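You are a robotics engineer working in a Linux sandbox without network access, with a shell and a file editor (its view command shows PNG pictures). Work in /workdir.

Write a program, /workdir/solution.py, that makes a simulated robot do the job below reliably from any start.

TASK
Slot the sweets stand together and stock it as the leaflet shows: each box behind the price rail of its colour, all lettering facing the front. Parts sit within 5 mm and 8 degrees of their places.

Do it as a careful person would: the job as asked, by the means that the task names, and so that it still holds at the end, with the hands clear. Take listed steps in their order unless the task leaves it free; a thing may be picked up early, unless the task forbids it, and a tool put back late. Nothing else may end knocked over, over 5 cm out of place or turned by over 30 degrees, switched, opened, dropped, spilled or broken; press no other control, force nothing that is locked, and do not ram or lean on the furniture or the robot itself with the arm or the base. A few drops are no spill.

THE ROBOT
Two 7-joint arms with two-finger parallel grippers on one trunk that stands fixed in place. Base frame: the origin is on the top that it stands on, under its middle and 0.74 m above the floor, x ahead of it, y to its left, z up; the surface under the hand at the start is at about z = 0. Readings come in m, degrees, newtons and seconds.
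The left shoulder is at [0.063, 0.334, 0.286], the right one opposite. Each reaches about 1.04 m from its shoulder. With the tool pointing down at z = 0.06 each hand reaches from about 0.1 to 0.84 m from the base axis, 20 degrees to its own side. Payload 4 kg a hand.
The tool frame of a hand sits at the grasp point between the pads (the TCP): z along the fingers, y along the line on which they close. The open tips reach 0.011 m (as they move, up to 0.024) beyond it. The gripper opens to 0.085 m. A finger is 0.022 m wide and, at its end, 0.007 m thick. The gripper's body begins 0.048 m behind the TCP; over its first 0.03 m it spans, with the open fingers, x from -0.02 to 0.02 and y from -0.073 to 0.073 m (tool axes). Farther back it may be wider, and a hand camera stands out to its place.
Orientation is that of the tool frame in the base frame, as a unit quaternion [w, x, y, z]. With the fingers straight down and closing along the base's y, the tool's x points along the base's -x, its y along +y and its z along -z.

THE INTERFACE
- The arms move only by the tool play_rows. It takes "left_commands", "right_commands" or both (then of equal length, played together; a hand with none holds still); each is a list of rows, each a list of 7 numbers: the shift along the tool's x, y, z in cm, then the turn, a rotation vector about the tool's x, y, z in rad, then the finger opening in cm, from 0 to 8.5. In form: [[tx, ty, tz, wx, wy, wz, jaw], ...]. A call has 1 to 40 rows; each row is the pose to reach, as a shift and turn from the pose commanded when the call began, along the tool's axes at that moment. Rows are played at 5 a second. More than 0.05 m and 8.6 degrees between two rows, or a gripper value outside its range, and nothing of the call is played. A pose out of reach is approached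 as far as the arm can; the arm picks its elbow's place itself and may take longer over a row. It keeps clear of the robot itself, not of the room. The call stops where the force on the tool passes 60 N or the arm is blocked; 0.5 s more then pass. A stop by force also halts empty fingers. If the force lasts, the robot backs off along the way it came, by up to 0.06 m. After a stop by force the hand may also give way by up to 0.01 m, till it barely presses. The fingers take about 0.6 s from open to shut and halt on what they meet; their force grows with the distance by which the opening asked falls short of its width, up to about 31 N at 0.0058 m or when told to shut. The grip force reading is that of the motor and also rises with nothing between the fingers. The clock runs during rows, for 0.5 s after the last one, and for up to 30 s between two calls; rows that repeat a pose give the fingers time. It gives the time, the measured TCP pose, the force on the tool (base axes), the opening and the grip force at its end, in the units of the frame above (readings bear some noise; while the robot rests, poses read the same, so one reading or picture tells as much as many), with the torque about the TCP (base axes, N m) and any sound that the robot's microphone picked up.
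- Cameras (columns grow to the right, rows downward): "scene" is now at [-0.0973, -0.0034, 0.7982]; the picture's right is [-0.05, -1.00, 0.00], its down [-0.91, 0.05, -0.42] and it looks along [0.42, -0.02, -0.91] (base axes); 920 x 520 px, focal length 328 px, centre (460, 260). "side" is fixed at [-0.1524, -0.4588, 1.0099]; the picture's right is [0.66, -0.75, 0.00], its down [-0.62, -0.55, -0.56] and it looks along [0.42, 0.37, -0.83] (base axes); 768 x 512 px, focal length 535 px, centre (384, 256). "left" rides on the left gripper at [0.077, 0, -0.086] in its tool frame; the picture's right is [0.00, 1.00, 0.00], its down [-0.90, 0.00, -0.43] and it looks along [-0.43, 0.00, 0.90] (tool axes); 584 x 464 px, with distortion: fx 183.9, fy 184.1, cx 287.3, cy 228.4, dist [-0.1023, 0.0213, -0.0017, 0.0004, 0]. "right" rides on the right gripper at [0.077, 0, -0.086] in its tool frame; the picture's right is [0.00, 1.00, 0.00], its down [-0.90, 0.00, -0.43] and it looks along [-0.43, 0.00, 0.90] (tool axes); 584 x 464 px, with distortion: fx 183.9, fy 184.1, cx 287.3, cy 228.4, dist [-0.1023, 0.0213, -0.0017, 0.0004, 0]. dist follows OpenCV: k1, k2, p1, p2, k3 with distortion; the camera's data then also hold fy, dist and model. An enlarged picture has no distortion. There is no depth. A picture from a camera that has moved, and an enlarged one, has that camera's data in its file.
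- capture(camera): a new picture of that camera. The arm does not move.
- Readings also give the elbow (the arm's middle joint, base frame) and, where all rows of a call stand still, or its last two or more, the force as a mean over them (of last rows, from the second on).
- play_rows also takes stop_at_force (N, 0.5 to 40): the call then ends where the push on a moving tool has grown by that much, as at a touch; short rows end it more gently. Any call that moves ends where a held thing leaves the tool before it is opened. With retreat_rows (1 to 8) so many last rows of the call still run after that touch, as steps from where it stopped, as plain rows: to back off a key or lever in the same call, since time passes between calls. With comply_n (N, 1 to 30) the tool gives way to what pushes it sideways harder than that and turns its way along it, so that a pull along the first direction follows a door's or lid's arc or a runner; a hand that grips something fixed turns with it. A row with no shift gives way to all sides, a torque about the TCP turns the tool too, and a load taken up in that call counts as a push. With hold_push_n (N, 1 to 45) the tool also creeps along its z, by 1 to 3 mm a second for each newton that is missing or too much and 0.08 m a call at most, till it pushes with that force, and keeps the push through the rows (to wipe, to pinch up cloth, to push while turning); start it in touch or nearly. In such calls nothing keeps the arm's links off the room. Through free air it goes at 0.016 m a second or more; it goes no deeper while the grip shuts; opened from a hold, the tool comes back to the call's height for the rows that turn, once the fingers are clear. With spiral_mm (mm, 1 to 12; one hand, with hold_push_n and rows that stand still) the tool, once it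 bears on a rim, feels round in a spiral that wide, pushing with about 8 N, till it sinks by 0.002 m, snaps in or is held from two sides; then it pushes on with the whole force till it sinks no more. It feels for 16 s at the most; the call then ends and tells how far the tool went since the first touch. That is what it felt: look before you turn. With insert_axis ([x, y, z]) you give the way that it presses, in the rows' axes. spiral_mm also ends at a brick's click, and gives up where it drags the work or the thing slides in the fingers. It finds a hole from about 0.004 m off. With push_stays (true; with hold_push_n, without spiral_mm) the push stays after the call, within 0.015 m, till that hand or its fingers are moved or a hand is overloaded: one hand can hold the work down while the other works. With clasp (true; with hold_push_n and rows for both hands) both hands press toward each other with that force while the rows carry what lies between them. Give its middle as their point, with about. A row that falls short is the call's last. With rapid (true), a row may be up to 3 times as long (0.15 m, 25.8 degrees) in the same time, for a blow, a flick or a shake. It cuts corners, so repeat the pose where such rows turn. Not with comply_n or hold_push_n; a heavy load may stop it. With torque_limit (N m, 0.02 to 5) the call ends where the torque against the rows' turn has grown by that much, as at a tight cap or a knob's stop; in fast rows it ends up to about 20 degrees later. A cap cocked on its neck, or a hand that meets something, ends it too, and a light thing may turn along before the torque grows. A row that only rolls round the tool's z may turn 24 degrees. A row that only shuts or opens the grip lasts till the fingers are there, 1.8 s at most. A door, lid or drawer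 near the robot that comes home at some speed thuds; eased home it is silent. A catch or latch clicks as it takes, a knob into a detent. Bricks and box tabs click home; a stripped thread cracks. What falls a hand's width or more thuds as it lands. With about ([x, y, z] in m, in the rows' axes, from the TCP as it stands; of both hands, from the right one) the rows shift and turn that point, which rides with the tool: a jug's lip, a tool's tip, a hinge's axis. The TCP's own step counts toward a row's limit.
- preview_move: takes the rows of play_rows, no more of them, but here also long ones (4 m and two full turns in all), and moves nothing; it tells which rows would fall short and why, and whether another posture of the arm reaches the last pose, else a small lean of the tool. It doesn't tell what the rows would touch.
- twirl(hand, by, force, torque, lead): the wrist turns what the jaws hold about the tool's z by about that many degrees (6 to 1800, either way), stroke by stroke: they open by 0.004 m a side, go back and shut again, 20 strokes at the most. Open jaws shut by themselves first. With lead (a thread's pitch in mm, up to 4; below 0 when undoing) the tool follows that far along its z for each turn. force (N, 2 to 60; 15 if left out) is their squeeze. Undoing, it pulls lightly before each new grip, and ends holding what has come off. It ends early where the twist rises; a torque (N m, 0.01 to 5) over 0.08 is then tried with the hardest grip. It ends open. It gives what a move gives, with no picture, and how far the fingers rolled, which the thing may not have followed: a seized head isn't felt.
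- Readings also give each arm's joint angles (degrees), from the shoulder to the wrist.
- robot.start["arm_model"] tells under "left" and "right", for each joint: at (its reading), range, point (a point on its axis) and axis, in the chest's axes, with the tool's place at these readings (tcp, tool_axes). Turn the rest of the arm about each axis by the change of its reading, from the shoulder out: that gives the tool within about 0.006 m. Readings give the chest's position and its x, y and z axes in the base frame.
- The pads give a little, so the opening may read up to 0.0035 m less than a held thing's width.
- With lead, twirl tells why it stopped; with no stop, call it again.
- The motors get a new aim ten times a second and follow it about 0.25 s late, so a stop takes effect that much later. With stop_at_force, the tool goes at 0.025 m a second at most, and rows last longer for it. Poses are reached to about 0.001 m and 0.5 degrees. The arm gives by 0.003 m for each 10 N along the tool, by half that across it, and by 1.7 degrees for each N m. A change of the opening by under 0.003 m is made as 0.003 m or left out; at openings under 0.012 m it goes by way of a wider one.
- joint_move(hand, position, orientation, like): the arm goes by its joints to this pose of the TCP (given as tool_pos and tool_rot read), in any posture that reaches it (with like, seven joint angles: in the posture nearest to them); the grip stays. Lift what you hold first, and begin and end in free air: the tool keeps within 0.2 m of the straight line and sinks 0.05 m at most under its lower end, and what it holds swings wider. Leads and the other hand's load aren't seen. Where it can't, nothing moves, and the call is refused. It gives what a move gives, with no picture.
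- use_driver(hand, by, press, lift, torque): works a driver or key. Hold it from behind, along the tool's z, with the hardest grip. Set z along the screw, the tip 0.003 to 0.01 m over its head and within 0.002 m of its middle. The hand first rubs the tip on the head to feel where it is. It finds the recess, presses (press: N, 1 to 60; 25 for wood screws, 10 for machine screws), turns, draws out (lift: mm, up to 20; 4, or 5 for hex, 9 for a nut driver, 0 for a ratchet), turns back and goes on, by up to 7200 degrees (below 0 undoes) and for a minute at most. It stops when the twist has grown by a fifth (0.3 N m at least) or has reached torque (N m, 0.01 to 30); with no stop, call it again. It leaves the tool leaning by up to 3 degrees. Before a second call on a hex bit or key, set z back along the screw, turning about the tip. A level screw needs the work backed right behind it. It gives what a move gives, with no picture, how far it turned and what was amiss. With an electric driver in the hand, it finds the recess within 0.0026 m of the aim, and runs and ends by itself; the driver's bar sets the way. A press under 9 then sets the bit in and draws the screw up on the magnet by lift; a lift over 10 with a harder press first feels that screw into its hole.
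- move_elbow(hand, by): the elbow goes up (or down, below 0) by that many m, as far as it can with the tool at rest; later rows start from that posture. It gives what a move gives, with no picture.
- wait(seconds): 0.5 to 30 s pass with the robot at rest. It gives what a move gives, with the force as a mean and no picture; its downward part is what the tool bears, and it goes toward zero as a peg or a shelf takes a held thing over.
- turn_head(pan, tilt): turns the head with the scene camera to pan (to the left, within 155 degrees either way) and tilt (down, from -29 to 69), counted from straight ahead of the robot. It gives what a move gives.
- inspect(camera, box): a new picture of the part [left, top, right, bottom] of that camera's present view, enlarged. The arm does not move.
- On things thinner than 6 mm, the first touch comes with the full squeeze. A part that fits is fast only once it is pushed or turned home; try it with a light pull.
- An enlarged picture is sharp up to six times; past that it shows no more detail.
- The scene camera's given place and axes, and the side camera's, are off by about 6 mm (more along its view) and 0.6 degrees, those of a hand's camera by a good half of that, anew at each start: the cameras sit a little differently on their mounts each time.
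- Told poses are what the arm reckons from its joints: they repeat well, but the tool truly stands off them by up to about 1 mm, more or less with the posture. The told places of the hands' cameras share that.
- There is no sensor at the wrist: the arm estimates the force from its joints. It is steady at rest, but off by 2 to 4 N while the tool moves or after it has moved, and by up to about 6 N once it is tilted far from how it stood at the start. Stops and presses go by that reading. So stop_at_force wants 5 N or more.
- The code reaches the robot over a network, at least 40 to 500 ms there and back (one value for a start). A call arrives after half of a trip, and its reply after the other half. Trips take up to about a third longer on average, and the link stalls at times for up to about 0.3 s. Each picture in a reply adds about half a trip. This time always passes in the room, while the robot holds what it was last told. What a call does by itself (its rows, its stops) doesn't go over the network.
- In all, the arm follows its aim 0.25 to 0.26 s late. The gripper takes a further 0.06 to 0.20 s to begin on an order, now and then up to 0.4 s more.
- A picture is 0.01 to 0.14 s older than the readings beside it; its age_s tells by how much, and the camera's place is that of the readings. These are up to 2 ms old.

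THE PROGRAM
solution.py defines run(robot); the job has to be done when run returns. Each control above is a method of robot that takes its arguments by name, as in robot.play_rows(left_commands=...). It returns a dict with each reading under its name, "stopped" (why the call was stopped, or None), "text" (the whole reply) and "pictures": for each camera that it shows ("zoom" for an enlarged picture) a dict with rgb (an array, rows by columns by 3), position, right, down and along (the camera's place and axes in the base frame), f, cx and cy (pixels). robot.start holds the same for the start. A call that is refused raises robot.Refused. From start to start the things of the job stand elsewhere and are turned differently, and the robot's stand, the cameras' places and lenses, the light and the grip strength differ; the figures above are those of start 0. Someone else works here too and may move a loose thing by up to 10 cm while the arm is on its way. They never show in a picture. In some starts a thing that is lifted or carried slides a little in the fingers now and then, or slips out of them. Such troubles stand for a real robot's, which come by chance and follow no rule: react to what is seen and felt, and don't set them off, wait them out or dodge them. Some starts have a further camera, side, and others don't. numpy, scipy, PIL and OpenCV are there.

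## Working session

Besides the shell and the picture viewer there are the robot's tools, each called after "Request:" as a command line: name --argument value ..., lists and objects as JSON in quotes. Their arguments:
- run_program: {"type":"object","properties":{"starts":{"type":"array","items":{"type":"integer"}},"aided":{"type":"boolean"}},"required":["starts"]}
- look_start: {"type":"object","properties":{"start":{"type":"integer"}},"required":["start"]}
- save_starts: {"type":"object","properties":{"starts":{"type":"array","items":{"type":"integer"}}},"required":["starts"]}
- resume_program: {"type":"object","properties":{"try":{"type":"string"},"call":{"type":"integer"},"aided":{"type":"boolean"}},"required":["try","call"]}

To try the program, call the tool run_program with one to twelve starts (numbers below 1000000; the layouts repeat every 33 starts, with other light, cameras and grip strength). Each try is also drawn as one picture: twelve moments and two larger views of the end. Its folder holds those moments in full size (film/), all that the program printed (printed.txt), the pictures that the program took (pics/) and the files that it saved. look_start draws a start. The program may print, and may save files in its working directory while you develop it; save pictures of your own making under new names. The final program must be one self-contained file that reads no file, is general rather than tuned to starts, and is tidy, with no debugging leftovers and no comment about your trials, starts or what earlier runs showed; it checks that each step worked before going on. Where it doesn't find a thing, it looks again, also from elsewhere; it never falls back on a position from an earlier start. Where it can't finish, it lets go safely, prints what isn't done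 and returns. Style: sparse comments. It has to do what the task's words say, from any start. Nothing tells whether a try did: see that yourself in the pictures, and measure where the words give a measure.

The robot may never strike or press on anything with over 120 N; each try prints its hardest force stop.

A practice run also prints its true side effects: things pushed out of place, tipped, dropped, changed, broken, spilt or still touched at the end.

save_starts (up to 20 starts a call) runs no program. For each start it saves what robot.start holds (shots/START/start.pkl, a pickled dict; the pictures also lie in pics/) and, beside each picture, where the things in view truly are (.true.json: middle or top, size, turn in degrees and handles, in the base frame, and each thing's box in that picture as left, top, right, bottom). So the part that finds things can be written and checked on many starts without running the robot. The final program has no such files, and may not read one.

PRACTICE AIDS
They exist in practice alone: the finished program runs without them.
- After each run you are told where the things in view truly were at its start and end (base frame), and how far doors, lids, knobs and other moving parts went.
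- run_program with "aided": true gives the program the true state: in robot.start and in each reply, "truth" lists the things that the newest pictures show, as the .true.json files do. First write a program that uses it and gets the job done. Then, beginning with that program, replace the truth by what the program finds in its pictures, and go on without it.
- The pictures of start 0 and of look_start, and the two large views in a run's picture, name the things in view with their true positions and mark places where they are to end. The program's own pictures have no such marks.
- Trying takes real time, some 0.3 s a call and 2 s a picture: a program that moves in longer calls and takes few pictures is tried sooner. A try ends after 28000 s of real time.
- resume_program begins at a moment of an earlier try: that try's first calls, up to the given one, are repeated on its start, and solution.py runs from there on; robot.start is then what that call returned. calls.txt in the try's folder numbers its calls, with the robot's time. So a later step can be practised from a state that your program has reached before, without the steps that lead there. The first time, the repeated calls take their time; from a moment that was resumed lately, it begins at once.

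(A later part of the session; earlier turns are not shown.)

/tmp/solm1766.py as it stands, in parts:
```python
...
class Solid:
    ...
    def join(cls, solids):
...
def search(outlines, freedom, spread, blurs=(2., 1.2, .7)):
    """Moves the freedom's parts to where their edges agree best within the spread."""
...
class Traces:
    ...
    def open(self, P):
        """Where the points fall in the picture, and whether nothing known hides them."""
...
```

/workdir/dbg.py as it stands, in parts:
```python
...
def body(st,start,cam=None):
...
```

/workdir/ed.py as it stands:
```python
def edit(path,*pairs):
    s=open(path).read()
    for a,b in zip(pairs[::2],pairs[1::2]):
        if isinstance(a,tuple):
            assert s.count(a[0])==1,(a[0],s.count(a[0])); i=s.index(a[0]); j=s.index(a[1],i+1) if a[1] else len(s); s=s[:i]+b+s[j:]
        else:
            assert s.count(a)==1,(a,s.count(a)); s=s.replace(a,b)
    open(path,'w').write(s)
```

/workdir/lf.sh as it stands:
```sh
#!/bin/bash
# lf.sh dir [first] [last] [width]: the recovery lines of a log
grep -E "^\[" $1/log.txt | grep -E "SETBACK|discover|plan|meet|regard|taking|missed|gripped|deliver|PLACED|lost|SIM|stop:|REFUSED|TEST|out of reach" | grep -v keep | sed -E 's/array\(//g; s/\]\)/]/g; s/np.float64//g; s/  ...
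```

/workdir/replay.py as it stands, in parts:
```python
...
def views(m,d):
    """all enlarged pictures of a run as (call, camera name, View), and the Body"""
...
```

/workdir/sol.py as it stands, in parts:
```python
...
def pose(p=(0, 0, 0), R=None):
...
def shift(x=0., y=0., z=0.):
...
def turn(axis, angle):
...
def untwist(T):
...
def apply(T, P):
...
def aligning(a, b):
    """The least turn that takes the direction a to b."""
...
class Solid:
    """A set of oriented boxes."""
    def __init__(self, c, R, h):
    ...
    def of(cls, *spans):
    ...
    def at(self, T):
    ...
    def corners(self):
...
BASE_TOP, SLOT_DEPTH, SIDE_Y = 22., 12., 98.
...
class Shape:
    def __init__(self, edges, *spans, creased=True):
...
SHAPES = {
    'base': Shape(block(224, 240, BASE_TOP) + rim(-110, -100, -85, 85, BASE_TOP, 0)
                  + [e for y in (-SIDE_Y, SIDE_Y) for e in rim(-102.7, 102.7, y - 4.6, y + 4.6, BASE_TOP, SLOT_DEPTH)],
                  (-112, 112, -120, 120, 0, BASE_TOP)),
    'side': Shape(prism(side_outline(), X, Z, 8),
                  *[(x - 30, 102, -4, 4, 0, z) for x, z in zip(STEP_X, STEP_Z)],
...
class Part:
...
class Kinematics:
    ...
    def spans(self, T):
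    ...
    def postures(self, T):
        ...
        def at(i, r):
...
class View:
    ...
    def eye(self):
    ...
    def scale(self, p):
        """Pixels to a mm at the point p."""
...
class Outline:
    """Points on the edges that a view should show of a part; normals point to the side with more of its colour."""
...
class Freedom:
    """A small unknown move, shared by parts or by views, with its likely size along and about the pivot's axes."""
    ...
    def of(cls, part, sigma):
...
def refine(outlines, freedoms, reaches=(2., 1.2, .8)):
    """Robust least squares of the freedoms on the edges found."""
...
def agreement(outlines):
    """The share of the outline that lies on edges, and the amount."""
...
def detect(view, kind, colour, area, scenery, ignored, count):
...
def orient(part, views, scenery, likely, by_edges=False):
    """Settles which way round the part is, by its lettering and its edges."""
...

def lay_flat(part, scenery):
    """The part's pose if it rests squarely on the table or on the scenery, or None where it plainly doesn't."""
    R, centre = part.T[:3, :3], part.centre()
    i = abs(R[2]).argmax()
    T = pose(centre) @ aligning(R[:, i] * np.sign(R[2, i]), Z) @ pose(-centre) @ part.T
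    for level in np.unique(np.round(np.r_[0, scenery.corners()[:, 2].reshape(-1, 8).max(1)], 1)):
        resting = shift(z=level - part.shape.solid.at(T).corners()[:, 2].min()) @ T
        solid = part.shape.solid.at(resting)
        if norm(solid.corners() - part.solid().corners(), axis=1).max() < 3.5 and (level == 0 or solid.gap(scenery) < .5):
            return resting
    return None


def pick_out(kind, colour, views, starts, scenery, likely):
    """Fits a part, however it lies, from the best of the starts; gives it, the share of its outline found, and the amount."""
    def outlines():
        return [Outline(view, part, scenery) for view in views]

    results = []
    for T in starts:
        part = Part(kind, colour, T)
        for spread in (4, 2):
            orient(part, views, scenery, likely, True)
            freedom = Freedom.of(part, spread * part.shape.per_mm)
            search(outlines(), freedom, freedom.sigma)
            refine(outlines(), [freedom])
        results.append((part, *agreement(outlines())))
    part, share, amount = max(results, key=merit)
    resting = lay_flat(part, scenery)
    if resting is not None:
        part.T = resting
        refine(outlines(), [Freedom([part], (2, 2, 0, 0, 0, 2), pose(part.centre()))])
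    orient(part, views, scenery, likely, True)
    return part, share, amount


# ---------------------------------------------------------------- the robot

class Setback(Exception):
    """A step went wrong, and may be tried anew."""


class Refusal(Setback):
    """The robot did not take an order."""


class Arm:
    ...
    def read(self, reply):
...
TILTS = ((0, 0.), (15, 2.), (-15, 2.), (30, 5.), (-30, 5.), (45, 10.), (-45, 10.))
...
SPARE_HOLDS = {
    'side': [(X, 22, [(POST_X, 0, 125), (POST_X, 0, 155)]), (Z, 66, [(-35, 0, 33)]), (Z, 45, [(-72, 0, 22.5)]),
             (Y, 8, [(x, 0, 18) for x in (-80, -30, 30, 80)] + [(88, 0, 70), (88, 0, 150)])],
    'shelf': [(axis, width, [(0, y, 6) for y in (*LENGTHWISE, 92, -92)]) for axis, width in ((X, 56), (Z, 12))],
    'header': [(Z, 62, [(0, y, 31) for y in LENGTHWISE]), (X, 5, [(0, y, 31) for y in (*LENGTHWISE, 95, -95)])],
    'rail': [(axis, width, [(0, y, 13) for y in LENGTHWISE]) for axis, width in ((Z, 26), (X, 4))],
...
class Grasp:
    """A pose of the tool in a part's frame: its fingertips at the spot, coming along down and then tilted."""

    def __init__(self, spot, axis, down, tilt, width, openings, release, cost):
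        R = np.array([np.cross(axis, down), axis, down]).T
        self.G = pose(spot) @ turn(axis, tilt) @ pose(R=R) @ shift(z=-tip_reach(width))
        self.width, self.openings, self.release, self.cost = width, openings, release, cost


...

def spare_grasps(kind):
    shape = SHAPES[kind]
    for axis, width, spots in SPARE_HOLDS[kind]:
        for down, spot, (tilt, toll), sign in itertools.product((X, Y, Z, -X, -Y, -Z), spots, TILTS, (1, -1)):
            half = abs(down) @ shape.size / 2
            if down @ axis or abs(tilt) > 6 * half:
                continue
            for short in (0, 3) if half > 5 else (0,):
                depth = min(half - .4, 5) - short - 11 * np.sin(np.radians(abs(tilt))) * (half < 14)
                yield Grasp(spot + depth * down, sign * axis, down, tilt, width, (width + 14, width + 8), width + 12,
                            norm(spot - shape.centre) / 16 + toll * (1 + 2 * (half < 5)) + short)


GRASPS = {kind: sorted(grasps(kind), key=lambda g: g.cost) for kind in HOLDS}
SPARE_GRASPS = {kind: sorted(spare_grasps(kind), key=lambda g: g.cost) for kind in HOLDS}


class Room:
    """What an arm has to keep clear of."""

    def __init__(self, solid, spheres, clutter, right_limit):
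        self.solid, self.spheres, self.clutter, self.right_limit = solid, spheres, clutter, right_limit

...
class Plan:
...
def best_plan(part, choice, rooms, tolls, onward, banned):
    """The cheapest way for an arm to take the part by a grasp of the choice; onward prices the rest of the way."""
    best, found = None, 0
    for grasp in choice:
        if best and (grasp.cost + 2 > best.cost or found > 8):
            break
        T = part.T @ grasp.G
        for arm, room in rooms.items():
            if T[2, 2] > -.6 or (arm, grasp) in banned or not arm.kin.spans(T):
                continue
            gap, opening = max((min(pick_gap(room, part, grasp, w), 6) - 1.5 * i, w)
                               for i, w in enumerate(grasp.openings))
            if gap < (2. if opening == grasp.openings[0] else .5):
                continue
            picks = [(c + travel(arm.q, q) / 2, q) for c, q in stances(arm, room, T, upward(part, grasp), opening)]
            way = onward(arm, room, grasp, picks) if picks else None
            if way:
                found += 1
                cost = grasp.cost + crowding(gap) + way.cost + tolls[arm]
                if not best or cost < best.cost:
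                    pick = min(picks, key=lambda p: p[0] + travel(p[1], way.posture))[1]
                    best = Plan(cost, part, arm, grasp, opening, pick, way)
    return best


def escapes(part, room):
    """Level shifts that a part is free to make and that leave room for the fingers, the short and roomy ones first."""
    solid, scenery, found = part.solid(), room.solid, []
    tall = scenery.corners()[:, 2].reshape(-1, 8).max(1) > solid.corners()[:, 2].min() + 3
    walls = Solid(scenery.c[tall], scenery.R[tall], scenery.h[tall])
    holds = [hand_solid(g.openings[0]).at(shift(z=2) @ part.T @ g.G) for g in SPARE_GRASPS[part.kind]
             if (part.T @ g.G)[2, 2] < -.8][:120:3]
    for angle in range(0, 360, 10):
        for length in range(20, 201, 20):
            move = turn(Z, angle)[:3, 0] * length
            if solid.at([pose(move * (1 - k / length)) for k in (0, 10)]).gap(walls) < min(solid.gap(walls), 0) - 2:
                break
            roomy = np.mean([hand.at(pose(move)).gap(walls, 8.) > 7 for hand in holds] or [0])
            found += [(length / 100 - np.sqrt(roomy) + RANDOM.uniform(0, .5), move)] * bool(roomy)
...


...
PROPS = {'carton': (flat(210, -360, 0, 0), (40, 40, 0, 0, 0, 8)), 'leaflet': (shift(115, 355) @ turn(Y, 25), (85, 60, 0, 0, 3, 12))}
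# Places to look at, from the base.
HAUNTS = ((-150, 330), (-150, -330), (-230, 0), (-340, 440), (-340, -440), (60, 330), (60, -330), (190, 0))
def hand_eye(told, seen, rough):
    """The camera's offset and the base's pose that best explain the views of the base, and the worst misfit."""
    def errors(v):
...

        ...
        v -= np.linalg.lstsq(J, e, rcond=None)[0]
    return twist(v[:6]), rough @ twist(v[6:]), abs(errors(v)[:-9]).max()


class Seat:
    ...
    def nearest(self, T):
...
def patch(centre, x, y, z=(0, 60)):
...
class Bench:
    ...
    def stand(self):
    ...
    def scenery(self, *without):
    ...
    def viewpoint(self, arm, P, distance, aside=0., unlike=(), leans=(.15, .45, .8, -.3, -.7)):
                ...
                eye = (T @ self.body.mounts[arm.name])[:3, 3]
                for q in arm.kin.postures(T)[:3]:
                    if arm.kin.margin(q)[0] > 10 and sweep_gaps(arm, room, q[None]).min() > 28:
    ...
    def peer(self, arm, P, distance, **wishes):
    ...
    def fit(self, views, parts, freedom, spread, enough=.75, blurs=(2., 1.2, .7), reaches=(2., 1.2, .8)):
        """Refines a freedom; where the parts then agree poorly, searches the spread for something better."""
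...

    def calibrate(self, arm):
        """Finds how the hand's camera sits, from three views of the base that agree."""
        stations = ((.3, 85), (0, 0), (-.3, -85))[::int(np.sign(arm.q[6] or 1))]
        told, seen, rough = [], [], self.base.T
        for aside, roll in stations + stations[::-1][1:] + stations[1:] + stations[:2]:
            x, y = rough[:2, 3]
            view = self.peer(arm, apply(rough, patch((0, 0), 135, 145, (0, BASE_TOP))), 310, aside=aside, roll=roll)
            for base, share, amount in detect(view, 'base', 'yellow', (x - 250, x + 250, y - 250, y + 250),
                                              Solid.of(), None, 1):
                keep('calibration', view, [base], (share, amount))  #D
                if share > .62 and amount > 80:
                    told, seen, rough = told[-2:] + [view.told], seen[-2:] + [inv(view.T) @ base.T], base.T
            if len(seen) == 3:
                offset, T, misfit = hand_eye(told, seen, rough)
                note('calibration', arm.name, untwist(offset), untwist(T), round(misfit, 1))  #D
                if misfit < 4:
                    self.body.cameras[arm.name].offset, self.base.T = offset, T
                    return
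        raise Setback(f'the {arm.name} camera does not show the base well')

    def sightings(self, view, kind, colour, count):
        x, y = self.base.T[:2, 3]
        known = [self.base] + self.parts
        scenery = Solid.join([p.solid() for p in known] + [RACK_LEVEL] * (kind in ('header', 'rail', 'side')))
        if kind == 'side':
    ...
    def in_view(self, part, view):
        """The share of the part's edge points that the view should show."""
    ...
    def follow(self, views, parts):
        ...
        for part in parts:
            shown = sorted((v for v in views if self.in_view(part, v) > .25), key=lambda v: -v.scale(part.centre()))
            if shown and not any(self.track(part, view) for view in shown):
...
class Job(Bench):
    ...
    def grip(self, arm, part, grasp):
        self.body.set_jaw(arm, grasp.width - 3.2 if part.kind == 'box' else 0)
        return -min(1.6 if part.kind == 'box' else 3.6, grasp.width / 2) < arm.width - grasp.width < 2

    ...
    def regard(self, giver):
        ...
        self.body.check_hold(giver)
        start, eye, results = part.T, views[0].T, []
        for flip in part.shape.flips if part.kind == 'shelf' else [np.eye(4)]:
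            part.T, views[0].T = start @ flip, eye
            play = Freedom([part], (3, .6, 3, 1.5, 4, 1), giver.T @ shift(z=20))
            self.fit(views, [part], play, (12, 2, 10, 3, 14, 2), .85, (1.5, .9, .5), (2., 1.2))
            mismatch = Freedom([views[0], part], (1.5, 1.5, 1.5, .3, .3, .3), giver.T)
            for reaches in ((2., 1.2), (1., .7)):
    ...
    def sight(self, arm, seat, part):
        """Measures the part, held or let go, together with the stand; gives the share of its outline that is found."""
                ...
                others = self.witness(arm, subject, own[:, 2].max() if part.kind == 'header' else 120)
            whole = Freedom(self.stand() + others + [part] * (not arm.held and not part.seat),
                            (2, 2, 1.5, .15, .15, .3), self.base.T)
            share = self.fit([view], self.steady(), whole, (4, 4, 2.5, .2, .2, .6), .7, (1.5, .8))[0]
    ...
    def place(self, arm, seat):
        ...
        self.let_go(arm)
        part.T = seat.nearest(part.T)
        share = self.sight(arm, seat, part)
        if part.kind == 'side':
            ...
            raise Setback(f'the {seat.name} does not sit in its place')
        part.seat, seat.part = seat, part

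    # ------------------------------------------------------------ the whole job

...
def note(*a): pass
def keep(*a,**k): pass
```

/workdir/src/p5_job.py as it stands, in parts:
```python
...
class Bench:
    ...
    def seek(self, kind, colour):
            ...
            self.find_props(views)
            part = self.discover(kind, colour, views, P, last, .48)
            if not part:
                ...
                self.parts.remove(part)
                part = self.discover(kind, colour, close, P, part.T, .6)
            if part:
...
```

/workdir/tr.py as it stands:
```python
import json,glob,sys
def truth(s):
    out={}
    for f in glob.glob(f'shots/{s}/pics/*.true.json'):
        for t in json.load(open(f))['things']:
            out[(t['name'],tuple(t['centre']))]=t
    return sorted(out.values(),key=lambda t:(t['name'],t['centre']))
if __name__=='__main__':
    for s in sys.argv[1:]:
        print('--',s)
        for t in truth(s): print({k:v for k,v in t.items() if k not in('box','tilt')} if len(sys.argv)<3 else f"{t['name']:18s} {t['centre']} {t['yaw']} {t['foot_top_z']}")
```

```bash
cd /workdir && for d in runs/013_start{67,68,70,71,72,74} runs/012_*; do echo -n "$d: "; python3 - $d <<'EOF'
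import sys,re
L=[l for l in open(sys.argv[1]+'/log.txt') if l.startswith('[')]
out=[]
for i,l in enumerate(L):
    m=re.search(r'lost (\w+ \w+)',l)
    if m:
        sh=[];j=i-1
        while j>0 and ('track '+m[1] in L[j] or 'keep' in L[j]):
            if 'track' in L[j]: sh.append('/'.join(re.search(r'track \w+ \w+ \[\s*([\d.]+)\s+([\d]+)',L[j]).groups()))
            j-=1
        if sh: out.append(l.split()[0][1:]+':'+m[1].replace(' ','')+' '+','.join(sh))
print('; '.join(out[:14]))
EOF
done; for s in 72 74; do echo == $s; ./lf.sh runs/013_start$s 1 400 110 | grep -E "TEST|SETBACK|missed|RELAY|ASIDE|lost" | head -30; done
```

```text
runs/013_start67: 421:yellowheader 0.48/30; 442:whiteshelf 0.4/50; 636:bluerail 0.47/14
runs/013_start68: 
runs/013_start70: 96:greenrail 0.26/7; 96:bluerail 0.43/11; 201:redrail 0./0; 201:greenrail 0.05/1; 201:bluerail 0./0; 249:greenbox 0.44/14,0.94/51,0.96/51
runs/013_start71: 74:bluerail 0.34/10,0.35/10; 202:greenrail 0.03/0; 202:bluerail 0.23/6; 382:redbox 0.31/11,0.91/48,0.96/51
runs/013_start72: 165:greenrail 0.42/12
runs/013_start74: 173:bluerail 0.23/6
runs/012_start66: 
runs/012_start69: 235:greenrail 0.15/4; 345:redrail 0.45/13; 601:redrail 0.48/15
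runs/012_start73: 57:tanside 0.31/60
runs/012_start77: 
== 72
[37] TEST drop tan side 0.26 [407 -565 266]
[39] SETBACK the tan side slipped out of the right hand
[41] lost tan side [413 -574 271]
[56] plan left side right cost 23.2 at [417 -586 4 -58 84 -84] G [91 -20 155] [0 1 0] [0 0 1] 22 36 0 25 RELAY
[147] TEST drop white shelf 0.0 [307 147 78]
[149] SETBACK the white shelf slipped out of the right hand
[151] lost white shelf [310 164 83]
[165] lost green rail [266 -550 23]
[210] missed True 0.0 [0.85 -6.02 -10.65 0.93 -0.25 0.01]
[212] SETBACK the fingers did not get hold of the white shelf
[212] lost white shelf [120 141 9]
[263] TEST drop yellow header 0.0 [307 -564 97]
[265] SETBACK the yellow header slipped out of the right hand
[267] lost yellow header [320 -553 102]
[282] plan header right cost 12.4 at [315 -564 19 14 89 -14] G [-16 -48 31] [1 0 0] [0 1 0] 62 76 0 25 RELAY
[347] TEST drop green rail 0.0 [265 -551 83]
[349] SETBACK the green rail slipped out of the right hand
[351] lost green rail [269 -554 88]
[529] TEST drop green box 0.0 [244 -358 89]
[531] SETBACK the green box slipped out of the right hand
[533] lost green box [257 -362 94]
== 74
[67] TEST drop tan side 0.53 [453 -401 269]
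[69] SETBACK the tan side slipped out of the right hand
[71] lost tan side [452 -396 272]
[156] TEST drop white shelf 0.5 [467 63 228]
[158] SETBACK the white shelf slipped out of the right hand
[160] lost white shelf [469 56 233]
[173] lost blue rail [268 -489 23]
[240] TEST drop yellow header 0.0 [399 -501 98]
[242] SETBACK the yellow header slipped out of the right hand
[244] lost yellow header [393 -507 102]
[259] plan header right cost 12.4 at [397 -506 19 4 90 -4] G [-16 -48 31] [1 0 0] [0 1 0] 62 76 0 25 RELAY
[302] TEST drop blue rail 0.42 [378 -422 139]
[304] SETBACK the blue rail slipped out of the right hand
[306] lost blue rail [371 -425 144]
[328] missed False 19.900000000000002 [-0 0.45 -7.69 0.04 0.15 0.08]
[330] SETBACK the fingers did not get hold of the blue rail
[330] lost blue rail [376 -429 30]
[436] TEST drop blue box 0.0 [209 -168 89]
[438] SETBACK the blue box slipped out of the left hand
[440] lost blue box [205 -174 93]
[491] SETBACK the blue box slipped out of the left hand
[493] lost blue box [151 -142 189]
```

```bash
cd /workdir && grep -E "^\[(19[6-9]|20[0-9]|21[0-2]) " runs/013_start72/log.txt | sed -E 's/array\(//g; s/\]\)/]/g; s/np.float64//g; s/ +/ /g' | cut -c1-250 | tail -14; sed -n '205,212p' runs/013_start72/calls.txt | cut -c1-200; grep -E "^\[(49[0-9]|48[0-9]) " runs/013_start74/log.txt | sed -E 's/array\(//g; s/\]\)/]/g; s/np.float64//g; s/ +/ /g' | cut -c1-200 | grep -v "keep\|anchor\|sits\|orient" | head; ./lf.sh runs/013_start74 1 400 130 | grep -E "^\[(4[4-9]|5[0-4])[0-9]\]" | grep -v discover
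```

```text
[202 413s 1083s] sits lowest shelf 1.0 184 [-0.57 -0.15 -0.08 -0.06 0.04 0.1 ]
[202 413s 1083s] orient white shelf [ 0.06 -0.02 -0.02 -0.02]
[202 413s 1083s] sits middle shelf 1.0 184 [-0.24 0.26 -0.1 -0.03 0.06 0.12]
[202 413s 1083s] keep 57 audit []
[202 413s 1083s] plan top shelf right cost 6.8 at [121. 140. 1. 1. -1. -87.] G [ 0. 0. 22.] [ 0. 0. -1.] [0. 1. 0.] 56 70 0 25 
[203 414s 1086s] route right 0 2 0 [ 84. 37. 0. 99. 3. 44. -83.] joints
[206 424s 1114s] track white shelf [ 1. 171.4] [-0.91 -0.52 1.38 -0.25 0.61 -0.04]
[206 424s 1114s] keep 58 pick None
[210 430s 1130s] missed True 0.0 [ 0.85 -6.02 -10.65 0.93 -0.25 0.01]
[211 432s 1136s] resync [ 0.84 -6.12 -10.35 0.93 -0.37 0.01]
[212 433s 1139s] resync [-1.41 6.73 0.98 -0.97 0.46 -0.02]
[212 433s 1139s] SETBACK the fingers did not get hold of the white shelf
[212 433s 1139s] lost white shelf [120. 141. 9.]
[212 433s 1139s] route right 0 2 0 [ 0. -25. 0. 70. 0. 105. -90.] joints
205 424.4 s joint_move
206 424.6 s inspect
207 424.8 s preview_move
208 425.6 s play_rows
209 428.3 s play_rows
210 429.9 s play_rows
211 432.0 s play_rows
212 433.0 s play_rows
[481 897s 2468s] plan right blue box left cost 5.4 at [ 152. -142. 1. -0. 0. 25.] G [-6. 0. 50.] [ 0.26 0. -0.97] [-1. 0. -0.3] 40 54 0 25 
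[482 898s 2470s] route left 0 2 0 [88. 39. 0. 91. 16. 57. 57.] joints
[485 904s 2480s] track blue box [ 0.99 53.48] [ 0.16 0.21 -0.65 -0.05 -0.2 0.01]
[485 904s 2480s] track red box [ 0.97 41.7 ] [ 0.71 0.92 -1.03 -0.02 -0.04 -0.1 ]
[485 904s 2480s] track green box [ 0.9 38.55] [ 0.01 1.14 0.13 0.08 0.14 -3.75]
[489 909s 2488s] gripped 39.6 [-1.8 1.4 1.2] [-0.04 0.03 -0.13 0.01 0.23 -0.31]
[491 912s 2495s] stop: play_rows stopped in row 4 (left hand): the held thing left the tool; the commanded pose is now the measured one
[491 912s 2495s] text: ['heard: thud']
[491 912s 2495s] SETBACK the blue box slipped out of the left hand
[493 915s 2499s] lost blue box [ 151. -142. 189.]
[440] lost blue box [205 -174 93]
[460] plan middle blue box left cost 5.4 at [211 -169 0 0 -0 5] G [0 0 50] [0 0 -1] [-1 0 0] 40 54 0 25 
[468] gripped 39.6 [-1.2 0.6 1.2] [-0.15 0.29 0.53 -0.02 -0.02 -0.22]
[472] deliver [2 0.1 4.5 0 ]
[478] PLACED middle blue box [-0.71 0.2 0.9 -0.01 0.07 -0.38] 0.88
[481] plan right blue box left cost 5.4 at [152 -142 1 -0 0 25] G [-6 0 50] [0.26 0 -0.97] [-1 0 -0.3] 40 54 0 25 
[489] gripped 39.6 [-1.8 1.4 1.2] [-0.04 0.03 -0.13 0.01 0.23 -0.31]
[491] stop: play_rows stopped in row 4 (left hand): the held thing left the tool; the commanded pose is now the measured one
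[491] SETBACK the blue box slipped out of the left hand
[493] lost blue box [151 -142 189]
[520] plan right blue box left cost 17.9 at [137 -99 20 -79 -52 52] G [0 -21 15] [0 1 0] [0 0 1] 30 44 0 25 RELAY
[528] gripped 29.5 [-1.1 0.6 0 ] [0.11 0.25 0.12 0.02 -0.05 -0.1 ]
[530] meet 65 2.2 [22 -1 0 124 -56 43 112] [-3 -10 0 117 -51 74 -155]
[533] taking [0 0 64] [0 0 -1] [1 0 0] 40
[535] regard [-1.25 0.64 -0.02 0.2 0.27 0.55] [1.42 -0.66 0.63 -0.06 -0.09 0.01] [0.97 42.56 0.89 39.16]
[539] gripped 39.6 [-2.3 0.7 1.4] [0.16 0.06 0.01 -0.04 -0.01 -0.05]
[546] deliver [2.1 0.1 5.1 0 ]
```

```bash
cd /workdir && cat > /tmp/e.py <<'EOF'
from ed import edit
edit('src/p2_vision.py', ("def lay_flat(", "def pick_out("), '''def resting(part, scenery):
    """Poses near the part's own in which it rests squarely on the table or on the scenery."""
    R, centre = part.T[:3, :3], part.centre()
    i = abs(R[2]).argmax()
    square = pose(centre) @ aligning(R[:, i] * np.sign(R[2, i]), Z) @ pose(-centre) @ part.T
    for level in np.unique(np.round(np.r_[0, scenery.corners()[:, 2].reshape(-1, 8).max(1)], 1)):
        T = shift(z=level - part.shape.solid.at(square).corners()[:, 2].min()) @ square
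        solid = part.shape.solid.at(T)
        gap = solid.gap(scenery)
        if norm(solid.corners() - part.solid().corners(), axis=1).max() < 7 and -2.5 < gap and (level == 0 or gap < .5):
            yield T


''')
s=open('src/p2_vision.py').read()
s=s[:s.index('def pick_out(')]+'''def pick_out(kind, colour, views, starts, scenery, likely):
    """Fits a part, however it lies, from the best of the starts; gives it, the share of its outline found, and the amount."""
    eyes = [view.T for view in views]

    def outlines(part):
        return [Outline(view, part, scenery) for view in views]

    def fitted(part, freedom):
        """Lets each view give a little, as no two cameras quite agree."""
        slack = [Freedom([view], np.repeat((norm(view.eye - part.centre()) / 250, .1), 3), pose(part.centre())) for view in views]
        for reaches in ((3., 2.), (1.4, 1., .8)):
            refine(outlines(part), [freedom] + slack, reaches)
        orient(part, views, scenery, likely, True)
        result = (part, *agreement(outlines(part)))
        for view, T in zip(views, eyes):
            view.T = T
        return result

    results = []
    for T in starts:
        part = Part(kind, colour, T)
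        for spread in (4, 2):
            orient(part, views, scenery, likely, True)
            freedom = Freedom.of(part, spread * part.shape.per_mm)
            search(outlines(part), freedom, freedom.sigma)
            refine(outlines(part), [freedom])
        results.append(fitted(part, Freedom.of(part, 3 * part.shape.per_mm)))
    best = max(results, key=merit)
    level = [Part(kind, colour, T) for T in itertools.islice(resting(best[0], scenery), 3 * (best[1] > .4))]
    level = [fitted(part, Freedom([part], (2, 2, 0, 0, 0, 2), pose(part.centre()))) for part in level]
    note('    free', np.round(untwist(best[0].T)), round(best[1], 2), 'level', [round(r[1], 2) for r in level])  #D
    return max((r for r in level if r[1] > best[1] - .05), key=merit, default=best)
'''
open('src/p2_vision.py','w').write(s)

edit('src/p4_plan.py',
 "    def __init__(self, spot, axis, down, tilt, width, openings, release, cost):", "    def __init__(self, spot, axis, down, tilt, width, openings, release, cost, askew=0):",
 "        self.width, self.openings, self.release, self.cost = width, openings, release, cost",
 "        self.width, self.openings, self.release, self.cost, self.askew = width, openings, release, cost, askew",
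 ("def spare_grasps(kind):", "GRASPS = {kind"), '''def spare_grasps(kind):
    """Thin parts that lean are also taken askew, by two opposite corners of their section."""
    shape = SHAPES[kind]
    for axis, width, spots in SPARE_HOLDS[kind]:
        for down, spot, (tilt, toll), sign in itertools.product((X, Y, Z, -X, -Y, -Z), spots, TILTS, (1, -1)):
            half = abs(down) @ shape.size / 2
            if down @ axis or abs(tilt) > 6 * half:
                continue
            depth = min(half - .4, 5) - 11 * np.sin(np.radians(abs(tilt))) * (half < 14)
            cost = norm(spot - shape.centre) / 16 + toll * (1 + 2 * (half < 5))
            for short in (0, 3, 8, 11)[:1 + (half > 5) + 2 * (half > 12)]:
                yield Grasp(spot + (depth - short) * down, sign * axis, down, tilt, width, (width + 14, width + 8), width + 12,
                            cost + short)
            for askew, short in itertools.product((8, -8, 16, -16, 24, -24), (0, 1, 2)) if half < 7 else ():
                R = turn(np.cross(down, axis), askew)[:3, :3]
                across = width * (R @ axis @ axis) + 2 * half * abs(R @ axis @ down)
                tips = spot + (depth - short) * down + np.sign(askew) * (width * axis - across * R @ axis) / 2
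                yield Grasp(tips, sign * R @ axis, R @ down, tilt, across, (across + 14, across + 8), width + 12,
                            cost + 3 + abs(askew) / 8 + 2 * short, abs(askew))


''',
 "            if T[2, 2] > -.6 or (arm, grasp) in banned or not arm.kin.spans(T):",
 "            if T[2, 2] > -.6 or grasp.askew and abs(T[2, 1]) > .17 or (arm, grasp) in banned or not arm.kin.spans(T):",
 "             if (part.T @ g.G)[2, 2] < -.8][:120:3]", "             if (part.T @ g.G)[2, 2] < -.8 and not g.askew][:120:3]")

edit('src/p5_job.py',
 '''views of the base, and the worst misfit."""''', '''views of the base, and each view's misfit."""''',
 "abs(errors(v)[:-9]).max()", "abs(errors(v)[:-9]).reshape(-1, 6).max(1)",
 ("    def calibrate(self, arm):", "    def sightings("), '''    def calibrate(self, arm):
        """Finds how the hand's camera sits, from four unlike views of the base that agree."""
        poses, sights, rough = [], [], self.base.T
        for i, (aside, lean) in enumerate(STATIONS * 3):
            x, y = rough[:2, 3]
            view = self.peer(arm, apply(rough, patch((0, 0), 135, 145, (0, BASE_TOP))), 310,
                             aside=aside, unlike=poses[-3:], leans=(lean, .15, .45, .8))
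            poses.append(arm.T)
            for base, share, amount in detect(view, 'base', 'yellow', (x - 250, x + 250, y - 250, y + 250),
                                              Solid.of(), None, 1):
                keep('calibration', view, [base], (share, amount))  #D
                if share > .66 - .01 * i and amount > 80:
                    sights.append((view.told, inv(view.T) @ base.T))
                    rough = base.T
            if len(sights) == 4:
                offset, T, misfits = hand_eye(*zip(*sights), rough)
                note('calibration', arm.name, untwist(offset), untwist(T), round(misfits.max(), 1))  #D
                if misfits.max() < 1.2 + .35 * i:
                    self.body.cameras[arm.name].offset, self.base.T = offset, T
                    return
                sights.pop(misfits.argmax() if misfits.max() < 12 else 0)
        raise Setback(f'the {arm.name} camera does not show the base well')

''',
 "# Places to look at, from the base.", "# How far sideways and outward the hand leans to look at the base.\nSTATIONS = ((.3, .15), (0, .45), (-.3, .15), (0, -.1))\n# Places to look at, from the base.",
 "                for q in arm.kin.postures(T)[:3]:", "                for q in arm.kin.postures(T)[:3 * (T[0, 3] > 80)]:",
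 "            shown = sorted((v for v in views if self.in_view(part, v) > .25), key=lambda v: -v.scale(part.centre()))",
 "            near = [v for v in views if norm(v.eye - part.centre()) < 400 or part.shape.size.min() > 10]\n            shown = sorted((v for v in near if self.in_view(part, v) > .25), key=lambda v: -v.scale(part.centre()))")

edit('src/p6_job.py',
 "< arm.width - grasp.width < 2", "< arm.width - grasp.width < 2 + grasp.askew / 6",
 '''        start, eye, results = part.T, views[0].T, []
        for flip in part.shape.flips if part.kind == 'shelf' else [np.eye(4)]:
            part.T, views[0].T = start @ flip, eye
            play = Freedom([part], (3, .6, 3, 1.5, 4, 1), giver.T @ shift(z=20))
            self.fit(views, [part], play, (12, 2, 10, 3, 14, 2), .85, (1.5, .9, .5), (2., 1.2))
''','''        eye, pinch, askew, results = views[0].T, giver.T @ shift(z=15), giver.grasp.askew, []
        across = max(np.vstack([part.T[:3, :3].T, -part.T[:3, :3].T]), key=lambda axis: axis @ pinch[:3, 1])
        squared = pinch @ aligning(across @ pinch[:3, :3], Y) @ inv(pinch) @ part.T
        for start, flip in itertools.product([part.T] + [squared] * bool(askew), part.shape.flips[:1 + 3 * (part.kind == 'shelf')]):
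            part.T, views[0].T = start @ flip, eye
            play = Freedom([part], (3, .6 + askew / 24, 3, 1.5 + askew / 3, 4, 1), pinch)
            self.fit(views, [part], play, (12, 2, 10, 3 + askew / 2, 14, 2), .85, (1.5, .9, .5), (2., 1.2))
''',
 '''            whole = Freedom(self.stand() + others + [part] * (not arm.held and not part.seat),
                            (2, 2, 1.5, .15, .15, .3), self.base.T)''',
 '''            whole = Freedom(self.stand() + others, (2, 2, 1.5, .15, .15, .3), self.base.T)''',
 '''        part.T = seat.nearest(part.T)
        share = self.sight(arm, seat, part)''', '''        part.T, part.seat = seat.nearest(part.T), seat
        share = self.sight(arm, seat, part)''',
 "        part.seat, seat.part = seat, part\n\n    # ------------------------------------------------------------ the whole job", "        seat.part = part\n\n    # ------------------------------------------------------------ the whole job")
EOF
PYTHONPATH=/workdir python3 /tmp/e.py && python3 build.py lib && cat ctest.py && ls cases | tr '\n' ' ' && python3 -c "
import sol,time
print({k:len(v) for k,v in sol.SPARE_GRASPS.items()})"; time python3 -c "import sol"
```

```text
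"""python3 ctest.py repeats patterns..."""
from cases import *
os.chdir('/tmp'); m=replay.module(False); np.set_printoptions(suppress=True,precision=2,linewidth=200)
found=[]
po=m.pick_out
def spy(*a,**k):
    r=po(*a,**k); found.append(r); return r
m.pick_out=spy
for a in sys.argv[2:]:
    f=sorted(glob.glob('/workdir/cases/*'+a+'*'))[-1]; j,st,vs=load(m,f); out=[]; t=time.time()
    for i in range(int(sys.argv[1])):
        found.clear(); r=j.discover(st['kind'],st['colour'],vs,st['P'],st['likely'],.48)
        good=[x for x in found if x[0] is r]; other=max([x[1] for x in found if r is None or m.norm(x[0].centre()-r.centre())>25],default=0)
        out.append(('%s %s %.2f'%(str(np.round(r.centre()).astype(int)).replace('  ',' '),str(np.round(r.T[2,:3],1)).replace('  ',' '),good[0][1]) if r else 'none')+' (%.2f)'%other)
    print(a,st['kind'],'%.0fs'%((time.time()-t)/int(sys.argv[1])),' | '.join(out),flush=True)
012_start66_068_1.pkl 012_start66_068_2.pkl 012_start66_074_3.pkl 012_start66_074_4.pkl 012_start66_083_5.pkl 012_start66_089_6.pkl 012_start66_191_7.pkl 012_start66_197_8.pkl 012_start66_263_9.pkl 012_start66_269_10.pkl 012_start66_408_11.pkl 012_start66_414_12.pkl 012_start66_463_13.pkl 012_start66_469_14.pkl 012_start66_475_15.pkl 012_start66_481_16.pkl 012_start66_489_17.pkl 012_start66_489_18.pkl 012_start66_497_19.pkl 012_start66_508_20.pkl 012_start66_630_21.pkl 012_start66_630_22.pkl 012_start66_638_23.pkl 012_start69_069_1.pkl 012_start69_069_2.pkl 012_start69_075_3.pkl 012_start69_145_4.pkl 012_start69_151_5.pkl 012_start69_157_6.pkl 012_start69_164_7.pkl 012_start69_170_8.pkl 012_start69_170_9.pkl 012_start69_178_10.pkl 012_start69_186_11.pkl 012_start69_195_12.pkl 012_start69_195_13.pkl 012_start69_202_14.pkl 012_start69_202_15.pkl 012_start69_208_16.pkl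 012_start69_216_17.pkl 012_start69_223_18.pkl 012_start69_223_19.pkl 012_start69_229_20.pkl 012_start69_235_21.pkl 012_start69_242_22.pkl 012_start69_242_23.pkl 012_start69_248_24.pkl 012_start69_248_25.pkl 012_start69_254_26.pkl 012_start69_254_27.pkl 012_start69_261_28.pkl 012_start69_261_29.pkl 012_start73_046_1.pkl 012_start73_052_2.pkl 012_start73_064_3.pkl 012_start73_070_4.pkl 012_start73_204_5.pkl 012_start73_204_6.pkl 012_start73_210_7.pkl 012_start73_210_8.pkl 012_start73_216_10.pkl 012_start73_216_9.pkl 012_start73_225_11.pkl 012_start73_225_12.pkl 012_start73_231_13.pkl 012_start77_048_1.pkl 012_start77_058_2.pkl {'side': 2704, 'shelf': 6624, 'header': 4396, 'rail': 2884, 'box': 1568}
real	0m1.537s
user	0m1.702s
sys	0m0.018s
```

```bash
cd /workdir && export OMP_NUM_THREADS=1; (python3 ctest.py 1 66_068_1 66_074_3 66_083 66_089 66_191 66_197 66_263 66_269 66_408 66_414 66_463 66_469 66_475 66_481 66_489_17 66_497 66_508 66_630_21 66_638 > a.txt 2>&1 &  python3 ctest.py 1 69_069_1 69_075 69_145 69_151 69_157 69_164 69_170_8 69_178 69_186 69_195_12 69_202_14 73_046 73_052 73_064 73_070 73_204_5 73_210_7 73_225_11 77_048 77_058 > b.txt 2>&1; wait); cat a.txt b.txt
```

```text
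66_068_1 side 5s [ 453 -185  15] [-0.1 -1. -0.1] 0.84 (0.05)
66_074_3 side 11s none (0.16)
66_083 side 4s [ 453 -185  14] [-0.1 -1. -0.1] 0.88 (0.12)
66_089 side 1s [ 453 -186  15] [-0.1 -1. -0.1] 0.85 (0.00)
66_191 shelf 8s [355 325 17] [-0. -0. -1.] 1.00 (0.34)
66_197 shelf 1s [356 323 17] [-0. -0. -1.] 0.99 (0.00)
66_263 header 4s [ 315 -281  20] [ 1. -0. -0.] 0.85 (0.00)
66_269 header 11s [ 315 -280  20] [ 1. 0. -0.] 0.75 (0.00)
66_408 rail 3s [ 226 -303  31] [0. 0. 1.] 0.91 (0.00)
66_414 rail 1s [ 226 -305  28] [0. 0. 1.] 0.98 (0.00)
66_463 box 3s [221 62 28] [-0. -0. 1.] 0.87 (0.07)
66_469 box 1s [222 62 28] [ 0. -0. 1.] 0.80 (0.00)
66_475 box 3s [220 63 28] [-0. -0. 1.] 0.94 (0.11)
66_481 box 1s [222 62 28] [0. 0. 1.] 0.80 (0.00)
66_489_17 box 1s none (0.21)
66_497 box 3s [220 63 28] [-0. -0. 1.] 0.80 (0.07)
66_508 box 1s [222 62 28] [0. 0. 1.] 0.80 (0.00)
66_630_21 box 3s [ 223 -125  28] [-0. -0. 1.] 0.82 (0.03)
66_638 box 3s [ 223 -125  28] [-0. 0. 1.] 0.87 (0.00)
69_069_1 side 5s [ 483 -447  87] [ 0. -0.5 0.9] 0.81 (0.11)
69_075 side 1s [ 483 -447  89] [ 0. -0.5 0.9] 0.85 (0.00)
69_145 shelf 8s [368 -54 37] [ 0.1 -0.3 1. ] 0.97 (0.32)
69_151 shelf 5s [368 -54 37] [ 0.1 -0.3 1. ] 0.98 (0.29)
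69_157 shelf 4s [368 -53 37] [ 0.1 -0.3 1. ] 0.97 (0.27)
69_164 shelf 1s [368 -54 37] [ 0.1 -0.3 1. ] 0.99 (0.00)
69_170_8 shelf 13s none (0.48)
69_178 shelf 4s [369 -53 37] [ 0.1 -0.3 1. ] 0.98 (0.20)
69_186 shelf 1s [368 -54 37] [ 0.1 -0.3 1. ] 0.99 (0.00)
69_195_12 shelf 17s none (0.32)
69_202_14 shelf 10s none (0.15)
73_046 side 4s [ 536 -219 107] [-0. -0.5 0.9] 0.81 (0.10)
73_052 side 1s [ 537 -220 106] [-0. -0.5 0.9] 0.85 (0.00)
73_064 side 1s [ 537 -220 106] [-0. -0.5 0.9] 0.80 (0.00)
73_070 side 1s [ 537 -220 106] [-0. -0.5 0.9] 0.83 (0.00)
73_204_5 shelf 7s [401 245  6] [-0. -0. 1.] 0.96 (0.30)
73_210_7 shelf 4s [401 244  6] [-0. -0. 1.] 0.91 (0.23)
73_225_11 shelf 6s [402 245  6] [-0. -0. 1.] 0.94 (0.24)
77_048 side 4s [ 545 -362  4] [ 0. -1. 0.] 0.78 (0.02)
77_058 side 1s [ 545 -361  4] [-0. -1. 0.] 0.80 (0.00)
```

```bash
cd /workdir && sed -i 's/views, P, last, .48)/views, P, last, .55)/; s/close, P, part.T, .6)/close, P, part.T, .62)/' src/p5_job.py && python3 build.py lib && wc -l fake.py && grep -n "def \|RACK" fake.py | head -60 && sed -n '/def drop/,/^    def [a-z_]*(s/p' fake.py | head -60
```

```text
255 fake.py
14:def looks(m,kind,c):
43:def render(m,items,spheres,T,f,cx,cy,W,H,rng):
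79:    def __init__(s,m,start,events):
109:    def say(s,*a):
112:    def others(s,*wo):
114:    def scatter(s,p,xy,lie,clear=1):
120:    def axes(s,T): return dict(position=T[:3,3]/1000,right=T[:3,0],down=T[:3,1],along=T[:3,2])
121:    def told(s,n): return s.head if n=='scene' else s.arms[n].T@s.mount[n]
122:    def reply(s,stopped=None,dt=0):
128:    def true(s,a): return a.err@a.T
129:    def put(s,a,q):
148:    def jaw(s,a,w):
180:    def meddle(s,a):
190:    def targets(s,k):
193:    def play_rows(s,**k):
208:    def preview_move(s,**k):
214:    def joint_move(s,hand,position,orientation,like):
218:    def wait(s,seconds): return s.reply(None,seconds)
219:    def turn_head(s,pan,tilt): return s.reply(None,1)
220:    def capture(s,camera):
222:    def inspect(s,camera,box):
229:        def add(spec,T): items.append((m.Solid.of(*[x[0] for x in spec]).at(T),[x[1] for x in spec]))
245:        def quick(job):
```

```bash
cd /workdir && sed -n '79,119p;129,189p;236,255p' fake.py
```

```text
    def __init__(s,m,start,events):
        s.m=m; s.ev=[e.split(':') for e in events]; opt={e[0]:int(e[1]) for e in s.ev}; s.opt=opt
        s.rng=np.random.default_rng(start+1000*opt.get('seed',0)); s.t=0; s.picks=0; s.pending=[]; s.said=set(); s.calls=0
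        s.st=st=pickle.load(open(f'/workdir/shots/{start}/start.pkl','rb'))
        b=pickle.load(open('/workdir/bases.pkl','rb'))[start]
        s.base=m.Part('base','yellow',m.flat(*b[:2,3],0,0)); s.parts=[]
        os.chdir('/workdir'); tt=truth(start)
        for t in tt:
            k,c=NAMES[t['name']]; T=m.flat(*(1000*np.array(t['centre'])),t['yaw']+(0 if k=='side' else 90))
            if k=='shelf' and t['tilt']>2: T=T@m.turn(m.Y,t['tilt'])
            s.parts.append(m.Part(k,c,T@m.shift(*-m.SHAPES[k].centre)))
        g=[p for p in s.parts if (p.kind,p.colour)==('rail','green')][0]
        s.rack=m.flat(*m.apply(g.T,(44,0,0))[:2],0,m.heading(g.T)); s.parts.append(m.Part('header','yellow',s.rack@m.shift(z=6)))
        x,y=s.base.T[:2,3]
        s.props=[m.Part('carton','white',s.base.T@m.flat(208,-360,0,4)),m.Part('leaflet','white',s.base.T@m.flat(150,350,0,-2)@m.turn(m.Y,27))]; s.fixed=m.Solid.join(p.solid() for p in s.props)
        for kind,c,n in m.KIT:
            while sum((p.kind,p.colour)==(kind,c) for p in s.parts)<n:
                p=m.Part(kind,c,np.eye(4)); s.parts.append(p); s.scatter(p,(x-180,y),'up',12)
        s.seats=m.leaflet(s.base)
        for seat in s.seats: seat.part=m.Part(seat.kind,seat.colour,seat.goal())
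        for seat in s.seats[:opt.get('from',0)]: [p for p in s.parts if (p.kind,p.colour)==(seat.kind,seat.colour) and not p.seat][0].seat=seat
        for p in s.parts:
            if p.seat: p.T=p.seat.part.T
        s.arms={n:m.Arm(st,n) for n in m.HANDS}
        s.mount={n:inv(a.T)@m.told_pose(st['pictures'][n]) for n,a in s.arms.items()}
        for a in s.arms.values(): a.T=a.aim=a.kin.forward(a.q)[0][0]; a.err=m.twist(s.rng.normal(size=6)*(.4,.4,.3,0,0,0))
        s.off={n:m.twist(s.rng.normal(size=6)*np.array((2,2,4,.2,.2,.2))*(1.5 if n=='scene' else 1)) for n in('scene',*m.HANDS)}
        s.head=m.pose((-98.4,0,797.2),Rotation.from_matrix(np.array([[0,-1,0],[-.9144,0,-.4048],[.4048,0,-.9144]]).T).as_matrix())
        s.start=dict(st,**s.reply()); s.start['pictures']={n:dict(st['pictures'][n],**s.axes(s.told(n))) for n in s.off}
        for p in s.start['pictures'].values(): p['rgb']=np.zeros_like(p['rgb'])+110
    def say(s,*a):
        k=' '.join(str(x) for x in a if not isinstance(x,float))
        if k not in s.said: s.said.add(k); s.m.note('SIM',*a); print('  SIM',s.calls,*[round(x,1) if isinstance(x,float) else x for x in a],flush=True)
    def others(s,*wo):
        m=s.m; return m.Solid.join([p.solid() for p in [s.base]+s.parts if p not in wo]+[s.fixed,m.MAST_PLATE,m.Solid.of((-155,101,-126,126,0,5.5)).at(s.rack)])
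    def scatter(s,p,xy,lie,clear=1):
        m=s.m; O=m.Solid.join([s.others(p),m.Solid.of((-60,60,-60,60,0,99),(0,120,270,390,0,99),(0,120,-390,-270,0,99))])
        for i in range(3000):
            T=m.flat(*(xy+s.rng.normal(size=2)*(15+i/6)),0,s.rng.uniform(0,360))@m.twist((0,0,0,*LIES[lie]))@m.shift(*-p.shape.centre)
            p.T=m.shift(z=-p.shape.solid.at(T).corners()[:,2].min())@T
            if p.solid().gap(O)>clear and 60<p.centre()[0]<s.base.T[0,3]+60: return
    def put(s,a,q):
        m=s.m; a.q=q; a.T=a.kin.forward(q)[0][0]; T=s.true(a); mate=[b for b in s.arms.values() if b is not a][0]
        if a.held:
            a.held.T=T@a.grip; a.way+=norm(T[:3,3]-a.last); a.last=T[:3,3]
            for e in list(s.pending):
                if e[0] in('drop','slide') and a.way>e[-1]:
                    s.pending.remove(e); p=a.held
                    if e[0]=='slide':
                        d=T[:3,:3].T@-m.Z*(1,0,1); a.grip=m.pose(d*(6 if p.kind in('rail','shelf') else 14))@a.grip; s.say('slide',p,s.picks)
                    else:
                        a.held=None; a.width=a.jaw; lie=e[2] if len(e)>3 else s.rng.choice(KLIES[p.kind]); s.scatter(p,p.centre()[:2],lie); s.say('DROP',p,lie,p.centre().round())
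        hand=m.hand_solid(a.width).at(T); S=a.kin.spheres(q)[0]
        near=[p for p in [s.base]+s.parts if norm(p.centre()-T[:3,3])<400 and p is not a.held]
        for p in near:
            g=min(hand.gap(p.solid(),2.),p.solid().gap_to_spheres(S[10:])+4)
            if g<-.8: s.say('HIT hand',a.name,p,s.picks,float(g))
            if a.held and a.held.solid().gap(p.solid(),2.)<(-16.5 if p.seat or p is s.base else -1): s.say('HIT held',a.held,p,s.picks)
        g=min(hand.gap(m.Solid.join([s.fixed,m.MAST_PLATE,m.hand_solid(mate.width).at(s.true(mate))])),hand.corners()[:,2].min()+1,hand.gap_to_spheres(np.vstack([m.MAST,mate.kin.spheres(mate.q)[0]]))+3,m.sphere_gaps(S[10:],np.vstack([m.MAST,mate.kin.spheres(mate.q)[0]])).min()+5)
        if g<0: s.say('HIT room',a.name,s.picks,float(g))
    def jaw(s,a,w):
        m=s.m; T=s.true(a); mate=[b for b in s.arms.values() if b is not a][0]; before=a.jaw; a.jaw=w
        if a.held and w>a.width+.5:
            p,a.held=a.held,None; a.width=w
            if mate.held is p: mate.grip=inv(s.true(mate))@p.T; return
            for seat in s.seats:
                if (seat.kind,seat.colour)==(p.kind,p.colour):
                    e=m.untwist(inv(seat.nearest(p.T))@p.T)
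                    if norm(e[:3])<25:
                        if abs(e[:2]).max()<2 and -4<e[2]<seat.depth-1 and abs(e[[3,5]]).max()<2.5 and abs(e[4])<6: p.T=seat.nearest(p.T); p.seat=seat; return
                        s.say('MISPLACED',seat.name,e.round(1))
            R=p.T[:3,:3]; i=abs(R[2]).argmax(); low=p.solid().corners()[:,2].min()
            if abs(R[2,i])>.97 and -4<low<16:
                up=R[:,i]*np.sign(R[2,i]); c=p.centre(); p.T=m.pose(c)@m.twist((0,0,0,*np.degrees(np.cross(up,m.Z))))@m.pose(-c)@p.T
                if low<5: p.T=m.shift(z=-p.solid().corners()[:,2].min())@p.T
            else: s.scatter(p,p.centre()[:2],s.rng.choice(KLIES[p.kind])); s.say('FELL',p,s.picks,float(low))
        elif not a.held:
            if w<a.width:
                tip=m.tip_reach(w); G=np.stack(np.meshgrid(np.linspace(-10,10,5),np.arange(-a.width/2,a.width/2,.1),tip-np.r_[3.5,5,7,10,15,22,30]),-1).reshape(-1,3)
                for p in s.parts:
                    if norm(p.centre()-T[:3,3])>200: continue
                    I=G[p.solid().distance(m.apply(T,G)).min(0)<=0]
                    if len(I)>3 and np.ptp(I[:,1])>w:
                        if mate.held is not p:
                            R=p.T[:3,:3]; i=abs(T[:3,1]@R).argmax(); ax=R[:,i]*np.sign(T[:3,1]@R[:,i]); c=m.apply(T,I.mean(0))
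                            p.T=m.pose(c)@m.twist((0,0,0,*np.degrees(np.cross(ax,T[:3,1]))))@m.pose(-c)@p.T
                            I=G[p.solid().distance(m.apply(T,G)).min(0)<=0]
                            p.T=m.pose(-T[:3,1]*(I[:,1].max()+I[:,1].min())/2)@p.T
                        a.width=np.ptp(I[:,1]); a.held=p; p.seat=None; a.grip=inv(T)@p.T; a.way=0; a.last=T[:3,3]; s.picks+=1
                        s.pending=[e+[s.rng.uniform(30,330)] for e in s.ev if int(e[1])==s.picks and e[0] in('drop','slide')]
                        return
            a.width=w
    def meddle(s,a):
        m=s.m
        for e in list(s.ev):
            if e[0]=='move' and int(e[1])==s.picks+1 and a.T[2,3]<190 and not a.held and a.jaw<80:
                p=min(s.parts,key=lambda p:norm(p.centre()-a.T[:3,3]+(0,0,80)))
                if not p.seat: s.ev.remove(e); s.scatter(p,p.centre()[:2]+m.unit(s.rng.normal(size=2))*70,'up',8); s.say('MOVED',p,p.centre().round())
            if e[0]=='base' and int(e[1])==s.picks and a.held:
                s.ev.remove(e); D=s.base.T@m.flat(*s.rng.uniform(0,1,2)*(30,-20)+(10,0),0,s.rng.uniform(-10,10))@inv(s.base.T)
                for p in [s.base]+[p for p in s.parts if p.seat]+[x.part for x in s.seats]: p.T=D@p.T
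                s.say('BASE MOVED',m.untwist(s.base.T).round())
        T=s.told(camera); true=(T if camera=='scene' else s.arms[camera].err@T)@s.off[camera]
        out=s.reply(None,.3); out['pictures']={'zoom':dict(s.axes(T),f=f,cx=cx,cy=cy,rgb=render(m,items,spheres,true,f,cx,cy,W,H,s.rng))}
        return out
if __name__=='__main__':
    start=int(sys.argv[1]); d='/workdir/out/'+'_'.join(sys.argv[1:]).replace(':','')
    shutil.rmtree(d,ignore_errors=True); os.makedirs(d); os.chdir(d); m=replay.module(); R=Fake(m,start,sys.argv[2:]); os.chdir(d)
    k0,k1=R.opt.get('from',0),R.opt.get('upto',18)
    if k0 or k1<18:
        take,survey=m.Job.take_stock,m.Job.survey
        def quick(job):
            job.base=m.Part('base','yellow',R.base.T.copy()); job.seats=m.leaflet(job.base); job.rack=R.rack; job.body.face_table()
            for n,c in job.body.cameras.items(): c.offset=R.off[n]
            for p in R.parts:
                q=m.Part(p.kind,p.colour,p.T.copy()); job.parts.append(q)
                if p.seat: q.seat=job.seats[R.seats.index(p.seat)]; q.seat.part=q
            job.props=list(R.props); job.fence(); job.seats=job.seats[:k1]
            for a in job.body.arms: job.rest(a)
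        m.Job.survey=quick
    m.run(R)
    print('RESULT',sys.argv[1:],'seated %d of %d'%(sum(p.seat is not None for p in R.parts),k1),'picks',R.picks,'calls',R.calls)
```

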